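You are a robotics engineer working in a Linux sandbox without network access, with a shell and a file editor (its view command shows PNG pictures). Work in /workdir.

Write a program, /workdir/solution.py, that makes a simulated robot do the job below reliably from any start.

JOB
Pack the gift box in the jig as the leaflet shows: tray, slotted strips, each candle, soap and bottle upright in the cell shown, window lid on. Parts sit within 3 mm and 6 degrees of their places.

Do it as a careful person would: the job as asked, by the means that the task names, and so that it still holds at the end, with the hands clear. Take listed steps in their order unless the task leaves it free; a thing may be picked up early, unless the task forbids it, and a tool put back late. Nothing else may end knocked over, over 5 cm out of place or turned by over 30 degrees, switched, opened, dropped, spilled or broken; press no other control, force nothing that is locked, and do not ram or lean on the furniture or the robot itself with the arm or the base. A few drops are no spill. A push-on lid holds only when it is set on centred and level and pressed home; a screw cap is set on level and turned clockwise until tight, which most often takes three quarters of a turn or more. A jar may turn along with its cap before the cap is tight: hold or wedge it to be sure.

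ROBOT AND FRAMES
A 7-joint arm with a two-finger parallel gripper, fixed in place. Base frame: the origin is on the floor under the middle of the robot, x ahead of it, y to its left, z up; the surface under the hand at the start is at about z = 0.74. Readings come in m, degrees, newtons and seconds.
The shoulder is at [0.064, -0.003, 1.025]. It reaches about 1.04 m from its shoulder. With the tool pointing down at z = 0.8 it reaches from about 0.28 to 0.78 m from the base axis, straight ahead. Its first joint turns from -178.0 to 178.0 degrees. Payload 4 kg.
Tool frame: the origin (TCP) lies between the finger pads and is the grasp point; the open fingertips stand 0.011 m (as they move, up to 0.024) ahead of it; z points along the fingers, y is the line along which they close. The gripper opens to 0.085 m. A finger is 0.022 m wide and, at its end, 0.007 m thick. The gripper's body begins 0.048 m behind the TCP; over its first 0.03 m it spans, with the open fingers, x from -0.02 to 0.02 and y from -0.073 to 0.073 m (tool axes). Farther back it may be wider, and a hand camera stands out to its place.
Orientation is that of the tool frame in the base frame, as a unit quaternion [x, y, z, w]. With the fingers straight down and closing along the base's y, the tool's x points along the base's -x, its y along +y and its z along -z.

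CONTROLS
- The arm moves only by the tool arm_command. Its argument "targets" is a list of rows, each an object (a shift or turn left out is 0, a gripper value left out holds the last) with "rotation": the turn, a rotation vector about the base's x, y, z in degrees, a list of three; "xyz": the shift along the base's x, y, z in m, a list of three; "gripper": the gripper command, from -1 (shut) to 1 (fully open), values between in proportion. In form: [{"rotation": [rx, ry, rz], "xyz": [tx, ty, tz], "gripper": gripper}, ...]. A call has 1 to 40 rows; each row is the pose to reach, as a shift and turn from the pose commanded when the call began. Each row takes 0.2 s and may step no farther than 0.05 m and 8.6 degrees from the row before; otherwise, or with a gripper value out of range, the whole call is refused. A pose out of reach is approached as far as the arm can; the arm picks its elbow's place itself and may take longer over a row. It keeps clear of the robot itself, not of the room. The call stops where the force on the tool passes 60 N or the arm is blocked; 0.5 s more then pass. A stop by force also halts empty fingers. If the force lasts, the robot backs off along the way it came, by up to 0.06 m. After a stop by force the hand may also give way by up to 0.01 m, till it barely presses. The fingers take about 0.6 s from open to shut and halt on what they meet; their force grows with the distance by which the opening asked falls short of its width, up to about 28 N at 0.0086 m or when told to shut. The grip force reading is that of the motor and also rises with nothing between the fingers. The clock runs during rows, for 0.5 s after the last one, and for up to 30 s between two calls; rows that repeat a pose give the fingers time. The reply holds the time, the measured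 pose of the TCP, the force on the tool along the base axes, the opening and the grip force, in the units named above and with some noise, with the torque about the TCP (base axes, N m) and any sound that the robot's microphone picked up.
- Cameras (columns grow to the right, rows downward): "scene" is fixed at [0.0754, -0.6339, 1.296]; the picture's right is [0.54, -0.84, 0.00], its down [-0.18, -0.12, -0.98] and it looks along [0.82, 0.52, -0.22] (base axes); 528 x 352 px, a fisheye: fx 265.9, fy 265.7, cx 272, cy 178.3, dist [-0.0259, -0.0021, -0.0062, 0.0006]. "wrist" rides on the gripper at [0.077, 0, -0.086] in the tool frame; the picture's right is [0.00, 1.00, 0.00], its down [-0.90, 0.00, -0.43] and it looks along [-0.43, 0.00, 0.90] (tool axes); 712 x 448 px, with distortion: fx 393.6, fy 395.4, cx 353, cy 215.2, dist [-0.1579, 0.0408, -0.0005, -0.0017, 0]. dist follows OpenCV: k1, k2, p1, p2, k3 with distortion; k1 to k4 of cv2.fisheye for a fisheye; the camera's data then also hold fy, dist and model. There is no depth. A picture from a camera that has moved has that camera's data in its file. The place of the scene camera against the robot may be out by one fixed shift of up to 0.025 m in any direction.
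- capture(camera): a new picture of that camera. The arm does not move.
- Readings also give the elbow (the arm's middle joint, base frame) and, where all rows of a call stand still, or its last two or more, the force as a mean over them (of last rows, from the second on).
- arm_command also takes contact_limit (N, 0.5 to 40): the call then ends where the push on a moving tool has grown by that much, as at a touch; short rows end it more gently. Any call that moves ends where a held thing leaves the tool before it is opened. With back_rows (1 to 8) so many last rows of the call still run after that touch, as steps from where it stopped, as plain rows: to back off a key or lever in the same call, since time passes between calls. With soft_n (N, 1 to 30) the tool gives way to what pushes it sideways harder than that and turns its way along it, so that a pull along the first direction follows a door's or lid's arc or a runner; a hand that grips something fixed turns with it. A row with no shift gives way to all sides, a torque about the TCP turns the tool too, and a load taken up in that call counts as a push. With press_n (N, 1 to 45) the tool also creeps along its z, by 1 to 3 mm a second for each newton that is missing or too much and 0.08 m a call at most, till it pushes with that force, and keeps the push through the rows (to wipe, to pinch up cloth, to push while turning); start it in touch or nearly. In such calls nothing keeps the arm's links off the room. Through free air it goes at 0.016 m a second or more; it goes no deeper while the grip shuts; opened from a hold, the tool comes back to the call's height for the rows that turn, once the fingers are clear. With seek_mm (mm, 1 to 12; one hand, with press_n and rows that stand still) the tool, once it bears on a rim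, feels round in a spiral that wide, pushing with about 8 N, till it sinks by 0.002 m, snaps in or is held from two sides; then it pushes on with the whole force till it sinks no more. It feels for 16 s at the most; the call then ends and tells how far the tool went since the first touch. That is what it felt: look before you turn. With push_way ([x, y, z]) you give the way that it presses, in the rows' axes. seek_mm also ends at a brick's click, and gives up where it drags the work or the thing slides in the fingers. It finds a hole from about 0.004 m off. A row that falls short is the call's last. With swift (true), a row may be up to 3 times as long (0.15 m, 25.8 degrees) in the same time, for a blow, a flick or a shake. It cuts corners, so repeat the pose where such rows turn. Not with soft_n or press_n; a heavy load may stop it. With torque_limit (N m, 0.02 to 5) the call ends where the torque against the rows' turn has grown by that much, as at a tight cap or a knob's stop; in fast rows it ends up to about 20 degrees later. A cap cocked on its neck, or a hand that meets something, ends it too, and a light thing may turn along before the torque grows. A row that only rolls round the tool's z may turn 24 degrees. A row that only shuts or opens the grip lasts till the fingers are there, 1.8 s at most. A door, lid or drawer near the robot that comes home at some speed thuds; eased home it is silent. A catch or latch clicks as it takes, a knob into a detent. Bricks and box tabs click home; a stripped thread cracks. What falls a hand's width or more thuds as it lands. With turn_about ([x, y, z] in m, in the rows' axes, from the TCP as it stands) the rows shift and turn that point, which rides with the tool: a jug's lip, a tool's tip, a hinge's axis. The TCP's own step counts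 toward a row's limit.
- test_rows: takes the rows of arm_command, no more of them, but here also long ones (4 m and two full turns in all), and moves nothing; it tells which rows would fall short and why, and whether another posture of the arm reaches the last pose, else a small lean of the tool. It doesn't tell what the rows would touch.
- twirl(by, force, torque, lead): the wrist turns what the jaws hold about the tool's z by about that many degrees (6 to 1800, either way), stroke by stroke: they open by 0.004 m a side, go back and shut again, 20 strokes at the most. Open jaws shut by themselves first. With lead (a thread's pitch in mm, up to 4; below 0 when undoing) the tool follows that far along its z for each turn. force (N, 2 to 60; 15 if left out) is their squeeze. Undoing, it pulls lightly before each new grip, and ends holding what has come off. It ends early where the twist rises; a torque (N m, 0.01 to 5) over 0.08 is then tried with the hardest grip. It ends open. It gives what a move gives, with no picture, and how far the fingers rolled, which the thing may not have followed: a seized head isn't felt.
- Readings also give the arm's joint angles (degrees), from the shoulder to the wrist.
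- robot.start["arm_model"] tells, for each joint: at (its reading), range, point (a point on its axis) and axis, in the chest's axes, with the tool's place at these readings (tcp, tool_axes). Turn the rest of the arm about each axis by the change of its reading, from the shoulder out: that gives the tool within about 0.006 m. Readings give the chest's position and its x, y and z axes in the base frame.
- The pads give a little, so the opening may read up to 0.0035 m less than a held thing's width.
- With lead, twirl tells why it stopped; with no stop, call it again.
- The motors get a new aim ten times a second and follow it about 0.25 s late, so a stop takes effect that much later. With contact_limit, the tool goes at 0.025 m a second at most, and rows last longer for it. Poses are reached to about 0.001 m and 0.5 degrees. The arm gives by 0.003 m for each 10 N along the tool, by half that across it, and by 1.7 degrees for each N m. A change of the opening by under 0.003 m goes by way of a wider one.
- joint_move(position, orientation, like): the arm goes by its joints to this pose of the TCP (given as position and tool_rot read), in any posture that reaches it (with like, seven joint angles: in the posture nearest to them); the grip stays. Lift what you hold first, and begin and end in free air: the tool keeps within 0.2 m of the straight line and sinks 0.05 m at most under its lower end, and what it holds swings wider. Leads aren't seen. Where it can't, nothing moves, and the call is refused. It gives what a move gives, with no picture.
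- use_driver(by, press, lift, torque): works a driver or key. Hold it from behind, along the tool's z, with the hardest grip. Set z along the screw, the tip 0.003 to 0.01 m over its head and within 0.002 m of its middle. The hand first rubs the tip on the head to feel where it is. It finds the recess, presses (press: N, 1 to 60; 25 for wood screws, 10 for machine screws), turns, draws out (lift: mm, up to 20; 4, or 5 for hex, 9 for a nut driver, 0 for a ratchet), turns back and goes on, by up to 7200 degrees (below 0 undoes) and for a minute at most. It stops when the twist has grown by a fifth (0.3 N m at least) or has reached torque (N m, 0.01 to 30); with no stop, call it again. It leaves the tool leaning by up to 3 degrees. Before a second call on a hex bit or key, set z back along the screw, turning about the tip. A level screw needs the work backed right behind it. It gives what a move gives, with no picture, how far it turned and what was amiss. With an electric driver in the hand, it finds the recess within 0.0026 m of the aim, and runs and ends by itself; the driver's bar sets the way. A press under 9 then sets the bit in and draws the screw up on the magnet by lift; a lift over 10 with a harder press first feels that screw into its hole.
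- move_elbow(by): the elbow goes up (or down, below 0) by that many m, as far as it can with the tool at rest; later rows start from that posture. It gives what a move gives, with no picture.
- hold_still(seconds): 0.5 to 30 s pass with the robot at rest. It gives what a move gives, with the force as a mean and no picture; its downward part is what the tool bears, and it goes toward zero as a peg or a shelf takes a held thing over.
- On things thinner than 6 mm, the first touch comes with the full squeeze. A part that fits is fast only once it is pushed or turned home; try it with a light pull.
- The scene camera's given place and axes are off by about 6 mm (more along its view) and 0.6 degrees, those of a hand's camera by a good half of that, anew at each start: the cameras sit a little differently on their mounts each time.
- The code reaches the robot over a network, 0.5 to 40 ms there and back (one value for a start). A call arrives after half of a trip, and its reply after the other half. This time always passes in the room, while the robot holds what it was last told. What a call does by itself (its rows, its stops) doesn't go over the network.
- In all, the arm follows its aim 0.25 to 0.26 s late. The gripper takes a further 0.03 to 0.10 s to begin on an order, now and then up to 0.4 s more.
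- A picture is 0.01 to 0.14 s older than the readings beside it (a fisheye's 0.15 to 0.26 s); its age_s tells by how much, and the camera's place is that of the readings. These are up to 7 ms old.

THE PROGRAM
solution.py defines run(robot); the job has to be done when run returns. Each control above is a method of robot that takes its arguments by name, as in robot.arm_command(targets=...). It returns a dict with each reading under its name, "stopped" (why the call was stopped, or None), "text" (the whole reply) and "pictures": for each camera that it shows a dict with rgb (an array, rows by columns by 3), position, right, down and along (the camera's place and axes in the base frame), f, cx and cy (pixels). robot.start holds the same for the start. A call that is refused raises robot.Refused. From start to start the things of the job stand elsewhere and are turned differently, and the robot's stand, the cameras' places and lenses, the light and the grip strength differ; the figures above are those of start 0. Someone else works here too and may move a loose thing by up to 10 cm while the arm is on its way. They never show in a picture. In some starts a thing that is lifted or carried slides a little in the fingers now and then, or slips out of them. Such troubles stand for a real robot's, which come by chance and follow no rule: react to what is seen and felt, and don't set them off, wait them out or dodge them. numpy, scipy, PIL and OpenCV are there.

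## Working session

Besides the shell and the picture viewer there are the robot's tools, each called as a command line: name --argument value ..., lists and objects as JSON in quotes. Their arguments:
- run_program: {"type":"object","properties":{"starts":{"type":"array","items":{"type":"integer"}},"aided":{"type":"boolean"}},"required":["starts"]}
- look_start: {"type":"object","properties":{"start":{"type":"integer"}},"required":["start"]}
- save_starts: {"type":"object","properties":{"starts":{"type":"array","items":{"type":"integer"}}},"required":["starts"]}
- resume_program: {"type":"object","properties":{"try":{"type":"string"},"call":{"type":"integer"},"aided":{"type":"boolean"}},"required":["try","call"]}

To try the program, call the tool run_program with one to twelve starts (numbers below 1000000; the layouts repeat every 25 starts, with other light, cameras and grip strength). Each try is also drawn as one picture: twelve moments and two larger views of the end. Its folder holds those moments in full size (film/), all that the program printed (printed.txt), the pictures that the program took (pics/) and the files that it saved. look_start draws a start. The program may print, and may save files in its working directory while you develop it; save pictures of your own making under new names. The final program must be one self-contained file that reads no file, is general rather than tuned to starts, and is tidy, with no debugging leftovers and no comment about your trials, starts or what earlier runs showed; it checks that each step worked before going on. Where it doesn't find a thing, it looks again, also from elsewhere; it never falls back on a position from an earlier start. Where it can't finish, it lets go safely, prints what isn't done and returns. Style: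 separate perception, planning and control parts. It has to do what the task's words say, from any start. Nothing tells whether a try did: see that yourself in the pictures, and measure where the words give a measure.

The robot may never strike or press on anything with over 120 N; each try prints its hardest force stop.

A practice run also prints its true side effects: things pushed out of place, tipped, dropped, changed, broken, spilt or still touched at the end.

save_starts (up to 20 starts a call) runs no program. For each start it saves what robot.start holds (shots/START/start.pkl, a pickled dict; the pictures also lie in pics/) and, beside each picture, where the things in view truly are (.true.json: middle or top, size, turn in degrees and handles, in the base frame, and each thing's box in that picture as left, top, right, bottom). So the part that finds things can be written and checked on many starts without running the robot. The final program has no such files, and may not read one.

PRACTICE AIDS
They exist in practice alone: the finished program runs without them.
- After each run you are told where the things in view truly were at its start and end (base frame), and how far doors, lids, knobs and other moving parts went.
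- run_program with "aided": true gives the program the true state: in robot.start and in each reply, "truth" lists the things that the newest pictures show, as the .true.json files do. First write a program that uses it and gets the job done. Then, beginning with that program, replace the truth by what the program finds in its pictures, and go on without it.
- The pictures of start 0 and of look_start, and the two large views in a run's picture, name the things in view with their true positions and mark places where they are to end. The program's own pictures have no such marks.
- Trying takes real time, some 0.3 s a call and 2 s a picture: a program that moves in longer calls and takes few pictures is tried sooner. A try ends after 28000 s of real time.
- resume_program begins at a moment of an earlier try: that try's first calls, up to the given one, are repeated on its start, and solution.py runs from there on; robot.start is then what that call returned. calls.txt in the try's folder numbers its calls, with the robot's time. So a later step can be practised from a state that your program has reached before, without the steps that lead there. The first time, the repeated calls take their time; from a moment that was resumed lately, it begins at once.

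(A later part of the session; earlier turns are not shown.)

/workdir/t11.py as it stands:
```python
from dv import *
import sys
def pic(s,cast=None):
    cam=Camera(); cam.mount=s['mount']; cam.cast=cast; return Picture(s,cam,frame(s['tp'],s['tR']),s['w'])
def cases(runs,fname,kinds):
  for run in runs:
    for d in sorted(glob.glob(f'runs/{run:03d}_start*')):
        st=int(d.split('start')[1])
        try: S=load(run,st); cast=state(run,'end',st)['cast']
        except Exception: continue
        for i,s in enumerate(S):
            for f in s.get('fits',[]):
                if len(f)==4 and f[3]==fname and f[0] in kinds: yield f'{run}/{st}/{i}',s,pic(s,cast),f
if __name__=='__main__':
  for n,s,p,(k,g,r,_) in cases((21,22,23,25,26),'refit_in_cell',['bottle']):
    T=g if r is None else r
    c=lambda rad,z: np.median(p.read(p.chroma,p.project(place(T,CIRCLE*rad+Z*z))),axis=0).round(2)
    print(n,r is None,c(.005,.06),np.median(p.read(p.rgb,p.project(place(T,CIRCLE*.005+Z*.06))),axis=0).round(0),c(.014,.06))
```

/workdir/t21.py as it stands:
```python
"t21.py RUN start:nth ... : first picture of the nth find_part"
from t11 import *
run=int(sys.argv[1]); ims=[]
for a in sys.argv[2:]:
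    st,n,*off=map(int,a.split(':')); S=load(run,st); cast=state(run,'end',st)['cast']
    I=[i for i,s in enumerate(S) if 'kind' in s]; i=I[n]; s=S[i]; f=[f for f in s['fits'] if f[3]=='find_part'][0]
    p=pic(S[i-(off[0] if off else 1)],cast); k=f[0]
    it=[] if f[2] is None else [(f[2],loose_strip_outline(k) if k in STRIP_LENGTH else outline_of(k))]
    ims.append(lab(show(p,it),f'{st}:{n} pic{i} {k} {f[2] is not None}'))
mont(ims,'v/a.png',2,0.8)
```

```bash
cd /workdir && grep -n "TROUBLE\|DROP\|TAKE\|find_part\|CHECKP" runs/032_start10/log.txt | cut -c1-200 | head -60; echo; grep -n "TROUBLE\|DROP\|TAKE\|find_part\|CHECKP" runs/032_start14/log.txt | cut -c1-200 | head -70
```

```text
15:CHECKPOINT s01 14 real 39
23:CHECKPOINT s02 21 real 55
28:CHECKPOINT s03 25 real 65
37:CHECKPOINT s04 33 real 87
44:TAKE tray [313.8 92.3 -7.7] yaw 0.03 lean [0.15 0.37] tilt 0 w3/22 lift0 slant0
48:DROP tray 11 14
51:TROUBLE a move ended early (the held thing left the tool (injected)) | pack_tray>carry>bring>travel
59:    find_part tray [56. 33.7 12. ] yaw 179.87 lean [0.2 0.42] moved [-56. 0.8 -34.1] [0.4 -0.5 179.7] 0.44/391 0.19/170 0.52/187 0.46/239 0.84/770 0.36/314
66:    find_part tray [56. 33.6 12.1] yaw -0.17 lean [-0.09 0.12] moved [-56. 0.7 -34. ] [0. -0. -0.3] 0.79/659 0.79/661 0.53/164 0.43/233 0.79/661 0.33/283
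70:TAKE tray [56.3 33.8 12. ] yaw -0.11 lean [0.42 0.43] tilt 1 w3/22 lift0 slant1
88:    find_part tray [311.8 94.7 -7.8] yaw 0.01 lean [0.44 0.11] moved [-0.5 1.3 -0.1] [-0.4 0.3 0. ] 0.29/273 0.31/287 0.96/375 0.95/537 0.95/904 0.95/904
95:    find_part tray [311.6 94.3 -7.9] yaw 0.08 lean [0.1 -0.04] moved [-0.7 0.9 -0.1] [-0.7 0.1 0.1] 0.93/770 0.94/771 0.97/299 0.93/476 0.93/770 0.94/771
99:TAKE tray [311.8 94.5 -8. ] yaw 0.09 lean [0.2 0.37] tilt 0 w3/22 lift0 slant0
118:CHECKPOINT s05 95 real 252
122:TAKE long [-305.6 -23. -10.8] yaw 3.75 lean [-0.39 0.02] tilt 0 w3/18 lift0 slant0
126:DROP long 3 13
129:TROUBLE a move ended early (the held thing left the tool (injected)) | pack_strip>carry>bring>travel
137:    find_part long [-305. -20.6 0. ] yaw -176.19 lean [80.49 5.32] moved [-66. -15.1 -32. ] [-0.5 116.3 -136.3] 0.43/60 0.52/108 0.65/178 0.48/78 0.43/70 0.40/96
144:    find_part long [-304.6 -20.5 -0.7] yaw -176.20 lean [79.46 5.38] moved [-65.6 -15. -32.7] [-0.7 115.1 -137.4] 0.25/47 0.52/135 0.42/119 0.42/93 0.33/79 0.37/70
150:TAKE long [-305. -20.9 -0.7] yaw 3.86 lean [79.45 5.46] tilt 80 w36/50 lift0 slant10
153:TROUBLE the fingers met something on their way to the long strip | pack_strip>fetch>take
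162:    find_part long [-305.3 -20. -0.7] yaw -176.17 lean [82.28 5.62] moved [-0.2 0.1 -0.9] [-0. -4.5 179.9] 0.27/68 0.49/126 0.49/131 0.30/59 0.47/129 0.25/57
169:    find_part long [-305.1 -20.5 1.9] yaw -176.20 lean [89.8 5.94] moved [-0.1 2.6 0.1] [0.1 16.2 -179.1] 0.29/69 0.32/78 0.23/45 0.26/79 0.55/159 0.20/42
180:TROUBLE the long strip could not be grasped where it was | pack_strip>fetch
189:    find_part long [-328. -18.4 -0.2] yaw -174.75 lean [89.62 8.22] moved [22.5 2.1 -3. ] [-0. -1.5 -0. ] 0.39/116 0.45/115 0.46/109 0.46/154 0.38/114 0.52/135
196:    find_part long [-327.8 -17.6 -0.5] yaw 5.26 lean [89.62 8.27] moved [22.3 2.4 -3.8] [-2.3 -0. 179.9] 0.46/116 0.21/48 0.40/107 0.21/43 0.18/39 0.41/110
202:TAKE long [-327.4 -17.5 -0.4] yaw 5.25 lean [89.62 8.27] tilt 90 w36/50 lift0 slant0
205:TROUBLE the fingers met something on their way to the long strip | pack_strip>fetch>take
214:    find_part long [-327.6 -18.2 3.2] yaw -174.79 lean [95.84 8.88] moved [-0.3 3.6 0.7] [-0.1 -9.8 179.6] 0.46/117 0.51/137 0.45/118 0.33/78 0.56/161 0.59/166
221:    find_part long [-327.3 -18.3 -0.4] yaw -174.74 lean [89.61 8.33] moved [-0.1 0.1 0.7] [0. 0. 179.9] 0.23/61 0.27/69 0.40/97 0.24/48 0.27/79 0.44/112
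227:TAKE long [-327.1 -18.6 -0.4] yaw 5.27 lean [89.61 8.34] tilt 90 w36/50 lift0 slant0
230:TROUBLE the fingers met something on their way to the long strip | pack_strip>fetch>take
239:    find_part long [-327.3 -18.6 3.5] yaw -174.73 lean [96.27 9. ] moved [-0.2 3.9 0.1] [0. -10.5 179.6] 0.59/180 0.60/171 0.40/96 0.43/109 0.26/64 0.29/58
246:    find_part long [-327.2 -18.7 -0.3] yaw -174.76 lean [89.61 8.37] moved [-0.1 0.1 0.1] [-0. -0. 179.9] 0.30/67 0.56/148 0.29/68 0.46/117 0.43/121 0.31/67
257:TROUBLE the long strip could not be grasped where it was | pack_strip>fetch
266:    find_part long [-333.5 -18.1 -0.3] yaw -174.25 lean [89.54 9.05] moved [5.5 0. -1. ] [0. -0.5 0.2] 0.53/128 0.27/49 0.46/121 0.33/76 0.25/63 0.44/135
273:    find_part long [-333. -18.1 -0.4] yaw -174.30 lean [89.55 8.97] moved [5.1 0.2 -0.9] [0. -0.5 0.2] 0.35/67 0.93/227 0.48/133 0.47/120 0.46/111 0.38/84
279:TAKE long [-332.8 -18.2 -0.4] yaw 5.69 lean [89.55 8.95] tilt 90 w36/50 lift0 slant0
282:TROUBLE the fingers met something on their way to the long strip | pack_strip>fetch>take
291:    find_part long [-333.3 -18.1 4.7] yaw -174.32 lean [98.33 9.96] moved [-0.5 5.1 -0.1] [-0. -13.9 179.3] 0.51/129 0.37/79 0.32/67 0.36/94 0.38/85 0.42/115
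298:    find_part long [-332.7 -18.3 -0.4] yaw -174.32 lean [89.56 8.91] moved [0.1 0. 0.1] [0. 0. -180.] 0.33/76 0.33/61 0.37/77 0.48/144 0.22/65 0.26/63
304:TAKE long [-332.5 -18.4 -0.4] yaw 5.71 lean [89.55 8.97] tilt 90 w36/50 lift0 slant0
307:TROUBLE the fingers met something on their way to the long strip | pack_strip>fetch>take
316:    find_part long [-332.9 -18. -0.3] yaw -174.26 lean [89.55 8.97] moved [-0.4 0.1 -0.4] [-0. 0. -180.] 0.46/137 0.29/96 0.50/168 0.58/176 0.42/118 0.47/128
323:    find_part long [-332.7 -18.4 -0.4] yaw -174.26 lean [89.54 9.06] moved [-0.2 -0. -0. ] [0. 0. 179.9] 0.46/125 0.29/62 0.17/33 0.26/64 0.29/64 0.28/76
334:TROUBLE the long strip could not be grasped where it was | pack_strip>fetch
343:    find_part long [-319.1 -7.1 -0.7] yaw 3.20 lean [84.57 4.83] moved [-14.8 0.2 -9.8] [3.9 -8.3 179.6] 0.51/188 0.57/211 0.68/234 0.44/161 0.42/154 0.49/176
350:    find_part long [-318.8 -7.7 -0.5] yaw -176.77 lean [84.8 4.8] moved [-15. 0.1 -9.2] [5.1 2.5 -0.1] 0.48/159 0.52/198 0.45/86 0.53/183 0.55/211 0.64/220
356:TAKE long [-318.7 -7.8 -0.5] yaw 3.26 lean [84.8 4.85] tilt 85 w36/43 lift0 slant16
363:TROUBLE the fingers missed the long strip | pack_strip>fetch>take
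372:    find_part long [-318.3 -21.6 1.5] yaw -176.04 lean [89.79 6.2 ] moved [-0.5 -0. 14. ] [0.8 -7.8 179.8] 0.45/152 0.24/51 0.56/145 0.71/162 0.41/138 0.54/144
379:    find_part long [-318.1 -22. 1. ] yaw -176.06 lean [89.79 6.22] moved [-0.2 -0.6 14.4] [0.8 -7.8 179.7] 0.43/114 0.64/112 0.46/123 0.30/79 0.30/74 0.68/192
390:TROUBLE the long strip could not be grasped where it was | pack_strip>fetch
394:CHECKPOINT end 298 real 856

15:CHECKPOINT s01 14 real 38
19:CHECKPOINT s02 17 real 48
24:CHECKPOINT s03 21 real 57
33:CHECKPOINT s04 29 real 80
40:TAKE tray [377.9 164.2 -9.8] yaw 61.41 lean [0.29 0.86] tilt 1 w3/22 lift0 slant20
44:DROP tray 17 25
47:TROUBLE a move ended early (the held thing left the tool (injected)) | pack_tray>carry>bring>travel
55:    find_part tray [72.8 35.7 26.7] yaw -29.24 lean [-6.47 -12.14] moved [21.9 24.2 -58.7] [-21. -1.5 -175. ] 0.80/704 0.80/704 0.21/80 0.50/248 0.35/306 0.33/287
62:    find_part tray [72.2 36. 27. ] yaw 150.65 lean [-6.2 -12.29] moved [22.5 24.3 -58.3] [-1.3 13.6 3.7] 0.31/264 0.24/212 0.20/62 0.39/189 0.31/243 0.31/243
64:TAKE tray [72.2 36. 27. ] yaw 150.65 lean [-6.2 -12.29] tilt 14 w3/22 lift0 slant6
69:TROUBLE a move ended early (stopped in row 18: the held thing left the tool; the commanded pose is now the measured one) | recover>fetch>put_down>bring>travel
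77:    find_part tray [246.6 115.1 26.2] yaw -69.24 lean [-11.95 17.94] moved [9.1 -42.1 -59.6] [3.2 36. -174.5] 0.95/755 0.95/755 0.43/152 0.59/286 0.52/434 0.52/435
84:    find_part tray [245.6 115.2 26.1] yaw 110.69 lean [-12.03 18.16] moved [9.5 -41.2 -59.6] [23.5 -2.1 1.8] 0.23/191 0.30/253 0.26/82 0.49/239 0.38/312 0.38/312
89:TAKE tray [246.4 115.3 26.1] yaw 110.66 lean [-12.02 18.17] tilt 22 w3/22 lift0 slant26
111:CHECKPOINT s05 88 real 246
115:TAKE long [-326.4 -48.7 -10.5] yaw 176.61 lean [0.31 -0.12] tilt 0 w3/18 lift0 slant15
152:TROUBLE the strip did not go down | pack_strip>slot_in>push_home
157:TROUBLE a move ended early (stopped in row 2: the held thing left the tool; the commanded pose is now the measured one) | recover>put_down
160:TROUBLE a move ended early (None) | recover>seek>travel
169:    find_part long [-318.7 -33.4 -0.3] yaw 176.40 lean [89.83 -5.48] moved [-7.7 -9.1 -33.4] [-89.5 0.1 -0.2] 0.43/104 0.58/231 0.41/158 0.48/171 0.48/168 0.51/181
176:    find_part long [-319.8 -34.4 -0.3] yaw -3.66 lean [89.82 -5.64] moved [-6.8 -8. -33.5] [0.3 126.6 127.7] 0.40/139 0.39/115 0.50/156 0.49/193 0.50/154 0.56/194
183:TAKE long [-319.9 -32.7 -0.3] yaw -3.84 lean [89.81 -5.91] tilt 90 w36/50 lift0 slant0
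186:TROUBLE the fingers met something on their way to the long strip | pack_strip>fetch>take
195:    find_part long [-318.8 -32. -0.5] yaw 176.09 lean [89.79 -6.11] moved [1. -0.1 -0.8] [0.1 0. -179.9] 0.95/328 0.63/218 0.56/220 0.93/316 0.48/187 0.59/209
202:    find_part long [-318.1 -32.3 -0.2] yaw 175.97 lean [89.76 -6.54] moved [1.7 0.2 -0.6] [0.3 -0. -179.6] 0.40/151 0.38/129 0.37/116 0.40/116 0.63/215 0.47/164
213:TROUBLE the long strip could not be grasped where it was | pack_strip>fetch
222:    find_part long [-340.7 -28.4 -0.2] yaw 176.94 lean [89.87 -4.78] moved [22.7 -0.1 -2.4] [-0. -1.1 -0.3] 0.59/211 0.64/215 0.62/219 0.54/190 0.76/263 0.58/231
229:    find_part long [-341.1 -28.1 -0.4] yaw 176.94 lean [89.87 -4.76] moved [23.1 0.1 -2.6] [-0. -1.1 -0.3] 0.49/179 0.86/313 0.59/208 0.43/165 0.49/179 0.48/165
240:TROUBLE the long strip could not be grasped where it was | pack_strip>fetch
249:    find_part long [-352.6 -26.7 -0.5] yaw 177.29 lean [83.27 -3.94] moved [11. 0.1 -1.6] [6.6 -0.3 0.1] 0.73/261 0.72/252 0.66/235 0.53/184 0.61/217 0.65/229
256:    find_part long [-353.7 -28.4 -0.4] yaw -2.62 lean [89.9 -4.21] moved [12.1 -0. 0.2] [0.6 -0. -179.8] 0.61/209 0.41/144 0.60/211 0.37/95 0.44/174 0.36/79
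267:TROUBLE the long strip could not be grasped where it was | pack_strip>fetch
276:    find_part long [-361.3 -25.1 -0.5] yaw 177.38 lean [83.09 -3.78] moved [-7.4 -0.1 -2.9] [-0.1 10.7 179.5] 0.66/240 0.43/152 0.52/206 0.59/222 0.48/128 0.79/281
283:    find_part long [-361.6 -25.4 -0.3] yaw -2.66 lean [89.91 -4.07] moved [-7.7 0.1 -2.6] [0. -0.1 -0.3] 0.47/173 0.58/205 0.56/220 0.48/187 0.77/269 0.62/238
294:TROUBLE the long strip could not be grasped where it was | pack_strip>fetch
303:    find_part long [-372.7 -21.9 -0.7] yaw 177.48 lean [84.39 -3.58] moved [-10.8 -0.4 -0.8] [0.4 8.7 179.8] 0.52/207 0.56/204 0.57/203 0.69/244 0.55/193 0.59/210
310:    find_part long [-372.9 -22.6 4. ] yaw -2.48 lean [97.29 -4.14] moved [-11. 4.3 -0.1] [7.4 0.3 0. ] 0.54/206 0.57/216 0.53/191 0.65/236 0.55/210 0.36/142
321:TROUBLE the long strip could not be grasped where it was | pack_strip>fetch
330:    find_part long [-406.9 -19.7 -0.5] yaw -0.79 lean [89.99 -1.27] moved [-34.1 -5.1 -3.9] [-7.4 1.6 0. ] 0.61/238 0.62/241 0.65/253 0.89/346 0.70/255 0.73/276
337:    find_part long [-407.4 -19.5 -0.5] yaw 179.30 lean [89.99 -1.08] moved [-34.5 -5.1 -4.1] [2.6 11.6 179.6] 0.67/224 0.46/173 0.52/204 0.53/204 0.57/221 0.63/212
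348:TROUBLE the long strip could not be grasped where it was | pack_strip>fetch
357:    find_part long [-439.1 -15.1 -0.5] yaw -3.24 lean [89.86 -5.09] moved [32.8 0.1 -3.1] [-3.9 -0. -179.9] 0.56/208 0.72/282 0.61/226 0.57/209 0.75/293 0.69/273
364:    find_part long [-438.7 -15.5 -0.4] yaw -3.17 lean [89.87 -4.87] moved [32.4 -0.1 -2.8] [3.7 0. 179.9] 0.50/190 0.77/299 0.62/242 0.55/211 0.57/193 0.60/204
375:TROUBLE the long strip could not be grasped where it was | pack_strip>fetch
379:CHECKPOINT end 295 real 832
```

```bash
cd /workdir && cat src/26_tumbled.py src/27_parts.py
```

```text
# ======================================================================================
# Perception: parts that have fallen, in any pose
# ======================================================================================

SEARCH_RADIUS = 0.17
WIRE_FRAME = {
    "tray": [box(TRAY_HALF, 0, TRAY_STEP), box(RIM_OUTER, TRAY_STEP, TRAY_HEIGHT), box(RIM_INNER, TRAY_FLOOR, TRAY_HEIGHT)],
    "lid": [box(LID_HALF, 0, LID_HEIGHT), box(LID_HALF - LID_FRAME, LID_HEIGHT, LID_HEIGHT)],
    "jig": [box(JIG_HALF, -JIG_THICKNESS, 0), box(BLOCK_OUTER, 0, BLOCK_HEIGHT)],
    **{kind: [box((length / 2, STRIP_THICKNESS / 2), 0, STRIP_HEIGHT)] for kind, length in STRIP_LENGTH.items()},
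}


def unexplained(picture, known):
    """A picture in which the straight edges of known things are blanked out."""
    blanked = copy(picture)
    blanked.free = picture.free.copy()
    for part in known:
        for corners in WIRE_FRAME.get(part.kind, []):
            for axis, corner in product(range(3), product(*corners.T)):
                points = np.tile(corner, (9, 1))
                points[:, axis] = np.linspace(*corners[:, axis], 9)
                pixels = np.clip(picture.project(place(part.pose, points)), -3000, 3000)
                cv2.polylines(blanked.free, [np.round(pixels).astype(np.int32)], False, 0, 4)
    return blanked


def straight_edges(picture):
    """For each straight edge beside something brown, the rays to its two ends."""
    detector = cv2.createLineSegmentDetector()
    images = np.clip((picture.logs.mean(axis=2) - 2.4) * 80, 0, 255), picture.colour("brown") * 255
    found = [detector.detect(image.astype(np.uint8))[0] for image in images]
    ends = np.concatenate([np.zeros((0, 2, 2))] + [lines.reshape(-1, 2, 2) for lines in found if lines is not None])
    ends = ends[norm(ends[:, 1] - ends[:, 0]) > 24]
    if not len(ends):
        return np.zeros((0, 2, 3))
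    beside = ends.mean(axis=1)[:, None] + (unit(ends[:, 1] - ends[:, 0])[:, ::-1] * (1, -1))[:, None] * [[-2], [2]]
    shown = picture.shows(ends[:, :1] + (ends[:, 1:] - ends[:, :1]) * np.linspace(0, 1, 9)[:, None]).mean(axis=1)
    ends = ends[(picture.read(picture.colour("brown"), beside).max(axis=1) > 0.5) & (shown > 0.3)]
    return picture.rays(ends).reshape(-1, 2, 3) if len(ends) else np.zeros((0, 2, 3))


def contrast(pictures, starts, ends):
    """From 0 to 1, how clearly lines in space show as edges in the pictures."""
    points = starts[:, None] + (ends - starts)[:, None] * np.linspace(0.05, 0.95, 8)[:, None]
    total = 0
    for picture in pictures:
        pixels = picture.project(points)
        step = 1.5 * (unit(pixels[:, -1] - pixels[:, 0])[:, ::-1] * (1, -1))[:, None]
        fall = norm(picture.read(picture.logs, pixels + step) - picture.read(picture.logs, pixels - step))
        total = total + np.where(picture.shows(pixels), np.minimum(fall / 0.25, 1), 0.3).mean(axis=1)
    return total / len(pictures)


def stereo_lines(pictures):
    """The two ends of each straight edge that pairs up between pictures."""
    lines = []
    for (first, rays), (second, others) in permutations([(picture, straight_edges(picture)) for picture in pictures], 2):
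        planes = unit(np.cross(others[:, 0], others[:, 1]))
        slant = np.einsum("aek,bk->abe", rays, planes)
        depth = (planes @ (second.eye - first.eye))[:, None] / np.where(np.abs(slant) < 0.05, np.nan, slant)
        ends = first.eye + depth[..., None] * rays[:, None]
        middle = unit(ends.mean(axis=2) - second.eye)
        overlap = np.sum(middle * unit(others.sum(axis=1)), axis=2) > np.sum(others[:, 0] * others[:, 1], axis=1)
        lines.append(ends[overlap & np.all(np.abs(ends[..., 2] - TABLE_HEIGHT - 0.07) < 0.072, axis=2)])
    lines = np.concatenate(lines)
    return lines[contrast(pictures, lines[:, 0], lines[:, 1]) > 0.45] if len(lines) else lines


def loose_strip_outline(kind):
    half = np.array([STRIP_LENGTH[kind], STRIP_THICKNESS]) / 2
    places, low, high = SLOTS[kind]

    def outline(eye):
        edges, face = silhouette([box(half, 0, STRIP_HEIGHT)], eye, "any", 5 * MM), np.sign(eye[1]) * half[1]
        if abs(eye[1]) > 0.25 * norm(eye):
            for x, side in product(places, (-1, 1)):
                edge = x + side * SLOT_WIDTH / 2
                edges.append(line((edge, face, low), (edge, face, high), -side * X, "bright", 3 * MM))
        return edges
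    return outline


def depth_in(obstacles, points):
    """How deep each point lies in the obstacles; below 0 if it is clear of them."""
    return -np.min([distances(solid, points) for solid in obstacles], axis=0)


def strip_guesses(pictures, centre, obstacles):
    """Poses in which both long edges of a strip would lie on edges in the pictures."""
    lines = stereo_lines(pictures)
    lines = lines[(depth_in(obstacles, lines.mean(axis=1)) < 0.5 * MM) & (norm(lines.mean(axis=1) - centre) < SEARCH_RADIUS)]
    if not len(lines):
        return []
    along = unit(lines[:, 1] - lines[:, 0])
    side = unit(np.cross(along, Z))
    rolls = np.radians(np.arange(0, 360, 5))[:, None]
    ups = np.cos(rolls) * side[:, None] + np.sin(rolls) * np.cross(along, side)[:, None]
    opposite = lines[:, None] + STRIP_HEIGHT * ups[:, :, None]
    score = np.array([contrast(pictures, *opposite[:, k].swapaxes(0, 1)) for k in range(len(rolls))]).T
    face = lines.mean(axis=1)[:, None, None] + STRIP_HEIGHT * ups[:, :, None] * [[0.15], [0.5], [0.85]]
    score += contrast(pictures, lines[:, 0], lines[:, 1])[:, None] + 0.5 * evidence(pictures, "brown", face.reshape(len(lines), -1, 3), strict=False).reshape(face.shape[:3]).mean(axis=2)
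    score[depth_in(obstacles, face).max(axis=2) > 0.5 * MM] = 0
    guesses = []
    for index, roll in zip(*np.unravel_index(np.argsort(-score, axis=None)[:4000], score.shape)):
        pose = pointing(lines[index].mean(axis=0), ups[index, roll], along[index])
        rails = place(pose, [0 * Z, STRIP_HEIGHT * Z, 0.03 * X + STRIP_HEIGHT * Z / 2])
        if len(guesses) < 60 and not any(np.all(np.abs(local(other, rails) - STRIP_HEIGHT * Z / 2) < (0.09, 3.5 * MM, 0.021)) for other in guesses):
            guesses.append(pose)
    return guesses


def slot_contrast(strip, pictures):
    """How clearly a strip's face is broken where its slots would be."""
    places, low, high = SLOTS[strip.kind]
    points = np.array([[(x + side, 0, z) for side in np.arange(-4, 5) * MM] for x in places for z in np.linspace(low, high, 9)[2:-2]])
    contrasts = [0.1]
    for picture in pictures:
        eye, pixels = local(strip.pose, picture.eye), picture.project(place(strip.pose, points))
        if abs(eye[1]) > 0.2 * norm(eye):
            values = picture.read(picture.logs, pixels)
            ridge = np.minimum(norm(values - values[:, :1]), norm(values - values[:, -1:])).max(axis=1)
            contrasts.extend(np.minimum(ridge, 0.5)[picture.shows(pixels).all(axis=1)])
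    return np.mean(contrasts)


def merit(fit):
    return fit.count * (2 - 1 / max(fit.support, 0.1))


def squared_up(strip):
    """A strip that is seen nearly on edge or nearly flat is so, since nothing holds it askew."""
    on_edge = pointing(strip.top, np.cross(strip.pose[:3, 0], np.cross(Z, strip.pose[:3, 0])), strip.pose[:3, 0])
    roll = bearing(on_edge[:3, [2, 1]].T @ strip.pose[:3, 2])
    if abs(roll) < 12:
        return swung(strip.pose, strip.top, strip.pose[:3, 0] * roll)
    return swung(strip.pose, strip.middle, strip.pose[:3, 0] * wrap(roll - 90, 180)) if abs(abs(roll) - 90) < 5 else strip.pose


def find_strip(kind, pictures, centre, known, fixtures):
    """The pose of a strip that lies in any way near a centre, and is not one of the known parts, or None."""
    obstacles = fixtures + [solid for part in known if part.kind in BODY for solid in solids(part)]
    whole, pictures = pictures, [unexplained(picture, known) for picture in pictures]
    outline, body = loose_strip_outline(kind), part_skin(kind) * (1, 0, 1)
    slides = np.arange(-0.09, 0.091, 0.0025)
    guesses = [pose @ flip for pose in strip_guesses(pictures, centre, obstacles) for flip in (frame(), upturn(kind))]
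    ranked = [rank for pose in guesses if tilt(pose) < 140
              for rank in rank_edges([pose], np.outer(slides, pose[:3, 0]), outline, pictures, 1.5 * MM)]
    fits = []
    for _, pose in sorted(ranked, key=lambda rank: -rank[0])[:30]:
        fit = fit_edges(pose, outline, pictures, 3 * MM, slack(6, 3, 3, 6, 2, 2))
        points = place(fit.pose, body)
        depth = depth_in(obstacles, points)
        twin = any(np.mean(depth_in(solids(part), points) > -4 * MM) > 0.7 for part in known if part.kind in STRIP_LENGTH)
        if fit.support > 0.55 and fit.count > 40 and np.median(depth) < 2 * MM and depth.max() > -6 * MM and not twin:
            fits.append(fit)
    if not fits:
        return None
    best = max(fits, key=merit).pose
    both = [Part(kind, best @ flip) for flip in (frame(), upturn(kind))]
    pose = squared_up(max(both, key=lambda strip: slot_contrast(strip, whole) * (0.4 if tilt(strip.pose) > 135 else 1)))
    sunk = np.quantile(depth_in(obstacles, place(pose, part_skin(kind))), 0.9)
    return raised(pose, np.clip(sunk, 0, 4 * MM)) if tilt(pose) > 45 else pose


def corner_guesses(pictures, half, height):
    """Poses in which a corner of a box's top would lie on two edges in the pictures, the likeliest first."""
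    lines = stereo_lines(pictures)
    lines = lines[norm(lines[:, 1] - lines[:, 0]) > 0.04]
    middles, ways = lines.mean(axis=1), unit(lines[:, 1] - lines[:, 0])
    first, second = np.nonzero(np.abs(ways @ ways.T) < 0.1)
    gap, up = middles[second] - middles[first], np.cross(ways[first], ways[second])
    x, y = (ways[index] * np.sum(sense * gap * ways[index], axis=1, keepdims=True) for index, sense in ((first, -1), (second, 1)))
    centres = middles[first] - x + unit(x) * half[0] + unit(y) * half[1]
    keep = (np.abs(np.sum(gap * up, axis=1)) < 6 * MM) & (np.abs(up[:, 2]) > 0.5) & (norm(x) < 2 * half[0]) & (norm(y) < 2 * half[1])
    centres, x, y, up = centres[keep], unit(x[keep]), unit(y[keep]), (up * np.sign(up[:, 2:]))[keep]
    if not len(centres):
        return []
    corners = [centres + a * half[0] * x + b * half[1] * y for a, b in ((1, 1), (1, -1), (-1, -1), (-1, 1), (1, 1))]
    score = sum(contrast(pictures, start, end) for start, end in zip(corners, corners[1:]))
    guesses = []
    for index in np.argsort(-score):
        pose = pointing(centres[index] - unit(up[index]) * height, up[index], x[index])
        if len(guesses) < 12 and all(apart(pose, other)[0] > 6 * MM for other in guesses):
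            guesses.append(pose)
    return guesses


def find_tumbled_box(kind, pictures, centre, known):
    """The pose of the tray or the lid, which may rest askew on other things, or None."""
    find, refine, half = (find_tray, refine_tray, RIM_OUTER) if kind == "tray" else (find_lid, refine_lid, LID_HALF)
    blanked = [unexplained(picture, known) for picture in pictures]
    fits = [refine(guess, pictures, 6 * MM) for guess in corner_guesses(blanked, half, HEIGHT[kind])]
    fit = best_fit([fit for fit in fits + [find(pictures, centre, SEARCH_RADIUS)] if fit], support=0.45, count=120)
    return None if fit is None else fit.pose


def directions(count):
    """Unit vectors spread evenly over the sphere, from up to down."""
    height = 1 - (2 * np.arange(count) + 1) / count
    angle = np.arange(count) * np.pi * (3 - np.sqrt(5))
    return np.column_stack([np.sqrt(1 - height ** 2) * np.cos(angle), np.sqrt(1 - height ** 2) * np.sin(angle), height])


def colour_blobs(kind, pictures, centre, known):
    """Points near a centre where all pictures show a good's colour that no known good accounts for."""
    grid = np.stack([ground_grid(centre, SEARCH_RADIUS, TABLE_HEIGHT + z, 5 * MM) for z in np.arange(0.015, 0.11, 5 * MM)])
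    stack = []
    for picture in pictures:
        match = picture.colour(GOOD_COLOUR[kind]) * picture.free
        for other in known:
            if other.kind == kind:
                pixels = np.clip(picture.project(place(other.pose, part_skin(kind))), -3000, 3000)
                cv2.fillConvexPoly(match, cv2.convexHull(pixels.astype(np.int32)), 0)
        match, pixels = cv2.GaussianBlur(match, (0, 0), 0.011 * picture.focal[0] / norm(centre - picture.eye)), picture.project(grid)
        stack.append(np.where(picture.shows(pixels), picture.read(match, pixels), np.nan))
    seen = np.isfinite(stack).sum(axis=0)
    score = np.nanprod(stack, axis=0) ** (1 / np.maximum(seen, 1)) * (seen > 1) * (seen / len(pictures)) ** 0.5
    for _ in range(3):
        at = np.unravel_index(score.argmax(), score.shape)
        if score[at] < (0.1 if kind == "bottle" else 0.2):
            return
        yield grid[at]
        score[norm(grid - grid[at]) < 0.03] = 0


def find_tumbled_good(kind, pictures, centre, known):
    """The pose of a good that rests in any way near a centre, and is not one of the known parts, or None."""
    outline, ticks = good_outline(kind), np.arange(-12, 13, 4) * MM
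    mark = BOTTLE_SHOULDER if kind == "bottle" else GOOD_HEIGHT[kind] / 2
    axes = [Z, *directions(160)[:140 if kind == "bottle" else 84]]
    fits = []
    for spot in colour_blobs(kind, pictures, centre, known):
        covers = [part for part in known if part.kind in BODY and norm(part.middle - spot) < 0.15]
        poses = [pointing(spot - mark * axis, axis) for axis in axes]
        for guess in scan_edges(poses, np.array(list(product(ticks, repeat=3))), outline, pictures, 3 * MM)[:6]:
            rough = fit_edges(guess, outline, pictures, 5 * MM, slack(5, 5, 5, 10, 10, 0.01))
            fit = refine_good(kind, rough.pose, pictures, covers=covers)
            if tilt(fit.pose) < 14:
                erect = frame(place(fit.pose, 0.04 * Z) - 0.04 * Z)
                erect = refine_good(kind, erect, pictures, slack(5, 5, 4, 0.1, 0.1, 0.01), covers)
                fits.append(erect._replace(count=1.12 * erect.count))
            fits.append(fit)
    fits = [fit for fit in fits if all(norm(Part(kind, fit.pose).middle - part.middle) > 0.028 for part in known if part.kind in GOOD_HEIGHT)]
    fit = best_fit(fits, support=0.45, count=35)
    return None if fit is None else with_top_up(Part(kind, fit.pose), pictures).pose


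# ======================================================================================
# Perception: keeping track of a part
# ======================================================================================

def outline_of(kind):
    if kind in STRIP_LENGTH:
        return strip_outline(kind)
    return good_outline(kind) if kind in GOOD_HEIGHT else {"tray": tray_outline, "lid": lid_outline}[kind]


def in_shadow(outline):
    """In the hand's shadow, cardboard loses its colour."""
    return lambda eye: [edge._replace(look="any") if edge.look == "brown" else edge for edge in outline(eye)]


def refit(part, pictures):
    """The pose of a part that rests near where it was last seen, or None if it is not there."""
    if part.kind in GOOD_HEIGHT:
        fits = [refine_good(part.kind, part.pose, pictures, slack(5, 5, 1 if tilt(part.pose) < 50 else 5, 2, 2, 0.01))]
        if tilt(part.pose) < 5:
            upright = refine_good(part.kind, level(part.pose), pictures, slack(5, 5, 0.3, 0.1, 0.1, 0.01))
            fits = [upright._replace(count=1.25 * upright.count)] + fits
        fit = best_fit(fits, count=20)
    elif part.kind in STRIP_LENGTH:
        outline, room = strip_outline(part.kind, PAD_THICKNESS - STRIP_FOOT), slack(5, 4, 0.5, 2, 0.3, 2)
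        fit = best_fit([fit_edges(part.pose, outline, pictures, 4 * MM, room)])
        fit = fit or best_fit([fit_edges(part.pose, in_shadow(outline), pictures, 2.5 * MM, room)])
    else:
        fit = best_fit([(refine_tray if part.kind == "tray" else refine_lid)(part.pose, pictures, 5 * MM)], support=0.45)
    return None if fit is None else fit.pose


def uncovered(outline, pose, covers):
    """An outline less what other parts hide of it."""
    def visible(eye):
        edges = outline(eye)
        for cover in covers:
            for corners in BODY[cover.kind]:
                into = inverse(cover.pose) @ pose
                edges = [some(edge, ~crosses(corners, place(into, eye), place(into, edge.points))) for edge in edges]
        return edges
    return visible


def refit_rim(tray, pictures, strips, goods):
    """The pose of the tray in the jig, judged by its rim and the tops of the strips in it, or None."""
    tops = []
    for strip in strips:
        for edge in rectangle((STRIP_LENGTH[strip.kind] / 2, STRIP_THICKNESS / 2), STRIP_HEIGHT, "bright", spacing=12 * MM)[2:]:
            tops.append(Edges(place(strip.seat, edge.points), *(way @ strip.seat[:3, :3].T for way in edge[1:3]), edge.look))
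    outline = uncovered(lambda eye: tray_rim(eye) + tops, tray, goods)
    fit = best_fit([fit_edges(tray, outline, pictures, reach, slack(4, 4, 0.1, 0.1, 0.1, 1)) for reach in (2 * MM, 5 * MM)], support=0.5)
    return None if fit is None else fit.pose


def refit_in_cell(part, pictures):
    """The pose of a good that stands upright in its cell, of which only the top shows, or None."""
    fits = []
    for outline in top_outlines(part.kind):
        guess, = scan_edges([part.pose], lattice(7.5 * MM, 1.5 * MM), outline, pictures)
        fits.append(fit_edges(guess, outline, pictures, 2 * MM, slack(3, 3, 0.3, 0.1, 0.1, 0.01)))
    fit = best_fit(fits, support=0.6, count=12)
    return None if fit is None else fit.pose


def refit_seated_lid(goal, pictures):
    """The pose of the lid if it shows level and at the height of its goal, or None."""
    fit = best_fit([fit_edges(goal, lid_outline, pictures, 4 * MM, slack(3, 3, 1, 0.3, 0.3, 1))], support=0.45)
    return None if fit is None else fit.pose


def refit_held(part, picture):
    """The pose of a part between the pads: as it was taken, unless it has clearly slid or swivelled."""
    outline, tool = in_shadow(outline_of(part.kind)), picture.tool
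    across = np.abs(part.pose[:3, :3].T @ tool[:3, 1]) > 0.7
    loose = slack(*np.where(across, 0.3, 4), *np.where(across, 3, 0.5))
    tight = np.minimum(loose, slack(4, 4, 0.3, 0.2, 0.2, 0.5))
    slides, swivels = lattice(12 * MM, 2 * MM) @ tool[:3, [0, 2, 1]].T, range(-20, 21, 4)
    if part.kind in GOOD_HEIGHT:
        loose[5], tight = 0.01, slack(0.3, 0.3, 0.3, 0.2, 0.2, 0.01)
    elif part.kind in STRIP_LENGTH:
        loose = tight = slack(4, 1, 0.3, 0.02, 0.2, 0.02)
        slides, swivels = np.outer(np.arange(-14, 15) * MM, part.pose[:3, 0]), [0]
    guesses = scan_edges([swung(part.pose, tool[:3, 3], tool[:3, 1] * angle) for angle in swivels], slides, outline, [picture], MM)
    taken = max((fit_edges(part.pose, outline, [picture], reach, tight) for reach in (1.5 * MM, 5 * MM)), key=lambda fit: fit.count)
    slid = best_fit([fit_edges(guess, outline, [picture], 2 * MM, loose) for guess in guesses[:3]], count=1.3 * taken.count + 3)
    return slid.pose if slid else taken.pose if taken.support > 0.4 else part.pose


def find_part(part, pictures, centre, known, fixtures):
    """The pose of a part that may lie in any way near a centre, or None."""
    if part.kind in GOOD_HEIGHT:
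        return find_tumbled_good(part.kind, pictures, centre, known)
    if part.kind in STRIP_LENGTH:
        return find_strip(part.kind, pictures, centre, known, fixtures)
    return find_tumbled_box(part.kind, pictures, centre, known)
```

```bash
cd /workdir && python3 t21.py 32 10:5 10:7 14:5 14:7 && sed -n 112,160p runs/032_start14/log.txt | cut -c1-190
```

```text
#89 t159 pack_strip>fetch>travel n13 e[0.5 -4.1 0.3] 0.5 p[-364.7 -49.7 105.7] F[-0.3 0. -1. ] M[0.08 -0.04 0.01] w18.1 
#90 PIC 31 pack_strip>fetch>spot
    refit long [-326.4 -48.7 -10.5] yaw 176.61 lean [0.31 -0.12] moved [0. 1. -0.] [-0.2 -0. -0. ] 0.70/66
TAKE long [-326.4 -48.7 -10.5] yaw 176.61 lean [0.31 -0.12] tilt 0 w3/18 lift0 slant15
#91 t160 pack_strip>fetch>take n3 e[-0.3 -1.2 2.4] 0.5 p[-364.4 -48. 56.4] F[-0.8 0. 0.3] M[-0.02 -0.01 -0.01] w18.1 
#92 t162 pack_strip>fetch>take>feel n6 e[-0.5 1.3 0.9] 0.5 p[-363.6 -45.4 29.8] F[0.7 -0.3 -0.4] M[-0.01 -0.01 -0.03] w18.1 
#93 t163 pack_strip>fetch>take>grip n1 e[0.1 -0.2 0.1] 0.0 p[-363.7 -45.6 29.7] F[-0.6 -1.2 -0.3] M[0. -0.01 -0.02] w2.8 
#94 t167 pack_strip>carry>bring>travel n14 e[0.7 1. 0.8] 0.2 p[-38.8 27.2 118.7] F[0.5 -0.8 -0.3] M[-0.05 0. -0. ] w2.8 
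#95 PIC 32 pack_strip>carry
    refit_held long [-0.8 26.7 78.1] yaw -179.79 lean [0.16 -0.01] moved [-1. 0.8 -0. ] [-0. 0. -0.] 0.97/30 0.97/30 0.89/31
    refit_rim tray [-0.5 -0.5 -0. ] yaw 0.52 lean [0.03 -0.05] moved [0. -0.4 -0. ] [0. -0. 0.4] 0.96/87 0.96/87
#96 t168 pack_strip>slot_in n2 e[-0.8 0.2 0.6] 0.4 p[-42.4 26.6 90.5] F[0. -0.6 -0.1] M[-0.03 0. 0.03] w2.8 
#97 t168 pack_strip>slot_in>settle n1 e[-0.2 -0.7 -1.6] 0.2 p[-42.5 25.7 92.6] F[0.1 0.3 -0.1] M[0. 0. -0.02] w2.8 
#98 t169 pack_strip>slot_in>settle n1 e[0.7 0.4 0.1] 0.2 p[-43.7 26.6 91.5] F[-0.2 0.3 -1.8] M[0.07 -0.02 0.03] w2.8 
#99 t170 pack_strip>slot_in>feel n3 e[2.1 -0.8 -5.7] 0.3 p[-42.9 25.6 83.2] F[0.1 0.1 0.3] M[-0.02 0.02 -0. ] w2.8 STOP row 3: touch 
#100 t171 pack_strip>slot_in n1 e[0.5 -1.1 0.4] 0.4 p[-42.9 25.3 90.9] F[0.1 -0.2 0.3] M[0.02 0.02 0.02] w2.8 
#101 t172 pack_strip>slot_in>settle n1 e[-0.2 1.2 0.3] 0.3 p[-42.3 27.4 90.8] F[-0. -0.8 0.2] M[0.01 -0.01 0.02] w2.8 
#102 t173 pack_strip>slot_in>settle n1 e[0.9 -0.5 -0.9] 0.4 p[-43.1 26.1 92.2] F[0.2 0.1 0.3] M[-0.02 0.01 0.01] w2.8 
#103 t173 pack_strip>slot_in>settle n1 e[-0.6 -0.3 1. ] 0.4 p[-42.1 26. 90.3] F[0.2 0.7 0.4] M[0. -0.01 0.05] w2.8 
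#104 t174 pack_strip>slot_in>settle n1 e[0. 0.3 -0.7] 0.3 p[-42.2 26.6 91.7] F[0.5 0.3 0.4] M[-0.05 0.01 -0.02] w2.8 
#105 t175 pack_strip>slot_in>feel n3 e[0.6 -0.1 -0.6] 0.5 p[-41.4 26.3 78. ] F[-0.4 1.3 -3.8] M[0.03 0.1 -0.01] w2.8 
#106 t178 pack_strip>slot_in>press n10 e[0.6 -0.6 -0.2] 0.5 p[-41.4 25.8 77.6] F[-1. 0.9 -0.1] M[-0.02 0.03 -0.03] w3.0 
#107 t180 pack_strip>slot_in>press n7 e[1.6 0.5 -0. ] 0.2 p[-39.4 26.3 71. ] F[-1. 0.2 -1.4] M[-0.03 0.03 0.01] w2.9 
#108 t180 pack_strip>slot_in n1 e[0.3 0.1 0.5] 0.2 p[-38.2 26.4 70.6] F[-1. -0.3 -2. ] M[-0.01 0.05 -0.05] w2.9 
#109 t182 pack_strip>slot_in>push_home>feel n7 e[8.1 -0.1 -28.7] 0.2 p[-38.1 26.2 68.1] F[-0.4 -0.4 -0.5] M[0.01 0.02 -0.02] w2.9 STOP row 4: touch 
#110 t182 pack_strip>slot_in>push_home>press n2 e[-0.9 0.3 -0.1] 0.1 p[-38.1 27.4 68. ] F[-1.3 -3.2 -4.4] M[0.08 0.07 0.05] w3.3 
#111 t184 pack_strip>slot_in>push_home>press n2 e[-0.8 1.9 -0.2] 0.3 p[-38.2 27.2 68. ] F[-2.5 0.5 -2.5] M[-0.04 0.03 0.03] w3.3 
#112 t184 pack_strip>slot_in>push_home>press n2 e[0.8 0. 0.6] 0.4 p[-38.1 25.3 67.6] F[-1.1 2.2 -2.4] M[-0.09 0.1 0.06] w3.3 
#113 t185 pack_strip>slot_in>push_home>press n2 e[1. -1.9 0.3] 0.6 p[-38.2 25.2 67.6] F[-0.7 -0.6 -3.4] M[-0.05 -0.03 0.14] w3.3 
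#114 t186 pack_strip>slot_in>push_home>feel n6 e[7.7 -0.6 -28.2] 0.1 p[-38.3 24.8 67.5] F[-0.4 -0.3 -0.3] M[0.01 0.03 0.01] w3.3 STOP row 3: touch 
#115 t187 pack_strip>slot_in>push_home>press n2 e[-1.7 -0.3 -0.5] 0.0 p[-38.1 26.1 67.5] F[-2. -2.2 -4.6] M[0.02 0.06 0.03] w2.7 
#116 t188 pack_strip>slot_in>push_home>press n2 e[-1.5 2.6 -0.4] 0.4 p[-38.3 25.9 67.5] F[-3.2 -0.1 -2.8] M[0. -0.05 -0.01] w2.7 
#117 t189 pack_strip>slot_in>push_home>press n2 e[1.8 0.3 0.2] 0.2 p[-38.4 23.5 67.8] F[-1.7 1.3 -3.2] M[-0.01 -0.13 0.05] w3.3 
#118 t190 pack_strip>slot_in>push_home>press n2 e[1.6 -2.4 0.5] 0.3 p[-38.4 23.9 67.8] F[-0.1 -1.2 -2.4] M[0.04 -0.12 0.05] w3.3 
#119 t191 pack_strip>slot_in>push_home>feel n6 e[7.6 -0.1 -28.1] 0.1 p[-38.3 24.1 67.4] F[-0.2 -0.3 -0.5] M[-0.01 0.04 0.02] w3.3 STOP row 3: touch 
#120 t192 pack_strip>slot_in>push_home>press n2 e[-2.4 0. -0.4] 0.1 p[-38. 26.3 67.2] F[-2.9 -2.2 -5.2] M[0.04 0.03 0.07] w3.3 
#121 t193 pack_strip>slot_in>push_home>press n2 e[-1.7 3.2 -1.1] 0.6 p[-38.5 25.2 67.8] F[-4. 1.7 -2.5] M[-0.06 -0.08 0.08] w3.3 
#122 t194 pack_strip>slot_in>push_home>press n2 e[3.5 0.4 0.8] 0.0 p[-39.7 22.3 68. ] F[-1.3 2.5 -2.3] M[-0.12 0.07 0.06] w3.3 
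#123 t195 pack_strip>slot_in>push_home>press n2 e[1.5 -3. 1.1] 0.4 p[-37.8 23.2 67.4] F[1.2 0.8 -1.1] M[-0. -0.11 0.13] w3.3 
#124 t196 pack_strip>slot_in>push_home>feel n6 e[7.4 -0.5 -28.2] 0.1 p[-37.6 23.2 67.4] F[0.7 0.6 -1.5] M[-0. 0.04 0.05] w3.3 STOP row 3: touch 
TROUBLE the strip did not go down | pack_strip>slot_in>push_home
PRINT Setback while setting in strip 1: the strip did not go down.
#125 t198 recover>back_off>feel n5 e[0.1 0.6 0.6] 0.1 p[-38. 24.4 106.8] F[-0.3 0.2 0. ] M[-0.01 0.01 -0.01] w2.8 
#126 t201 recover>put_down>bring>travel n11 e[-0.8 -0.9 1.7] 0.4 p[-363.7 -36.3 111.5] F[-0.7 -1. 0.2] M[0.01 0.01 0.03] w0.4 
#127 t202 recover>put_down n3 e[12.8 2. -42.2] 0.8 p[-365.2 -33.3 117.4] F[2. 0.2 -4.7] M[0. -0.06 0.02] w0.4 STOP row 2: the held thing left the tool; the commanded pose is now the measured
TROUBLE a move ended early (stopped in row 2: the held thing left the tool; the commanded pose is now the measured one) | recover>put_down
PRINT Setback while setting in strip 1: a move ended early (stopped in row 2: the held thing left the tool; the commanded pose is now the measured one).
#128 t204 recover>seek>travel n8 e[0.1 -6.3 10.7] 0.7 p[-336.9 -141.6 280.3] F[0.4 0.5 -0.4] M[0. 0.01 0. ] w85.2 
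TROUBLE a move ended early (None) | recover>seek>travel
```

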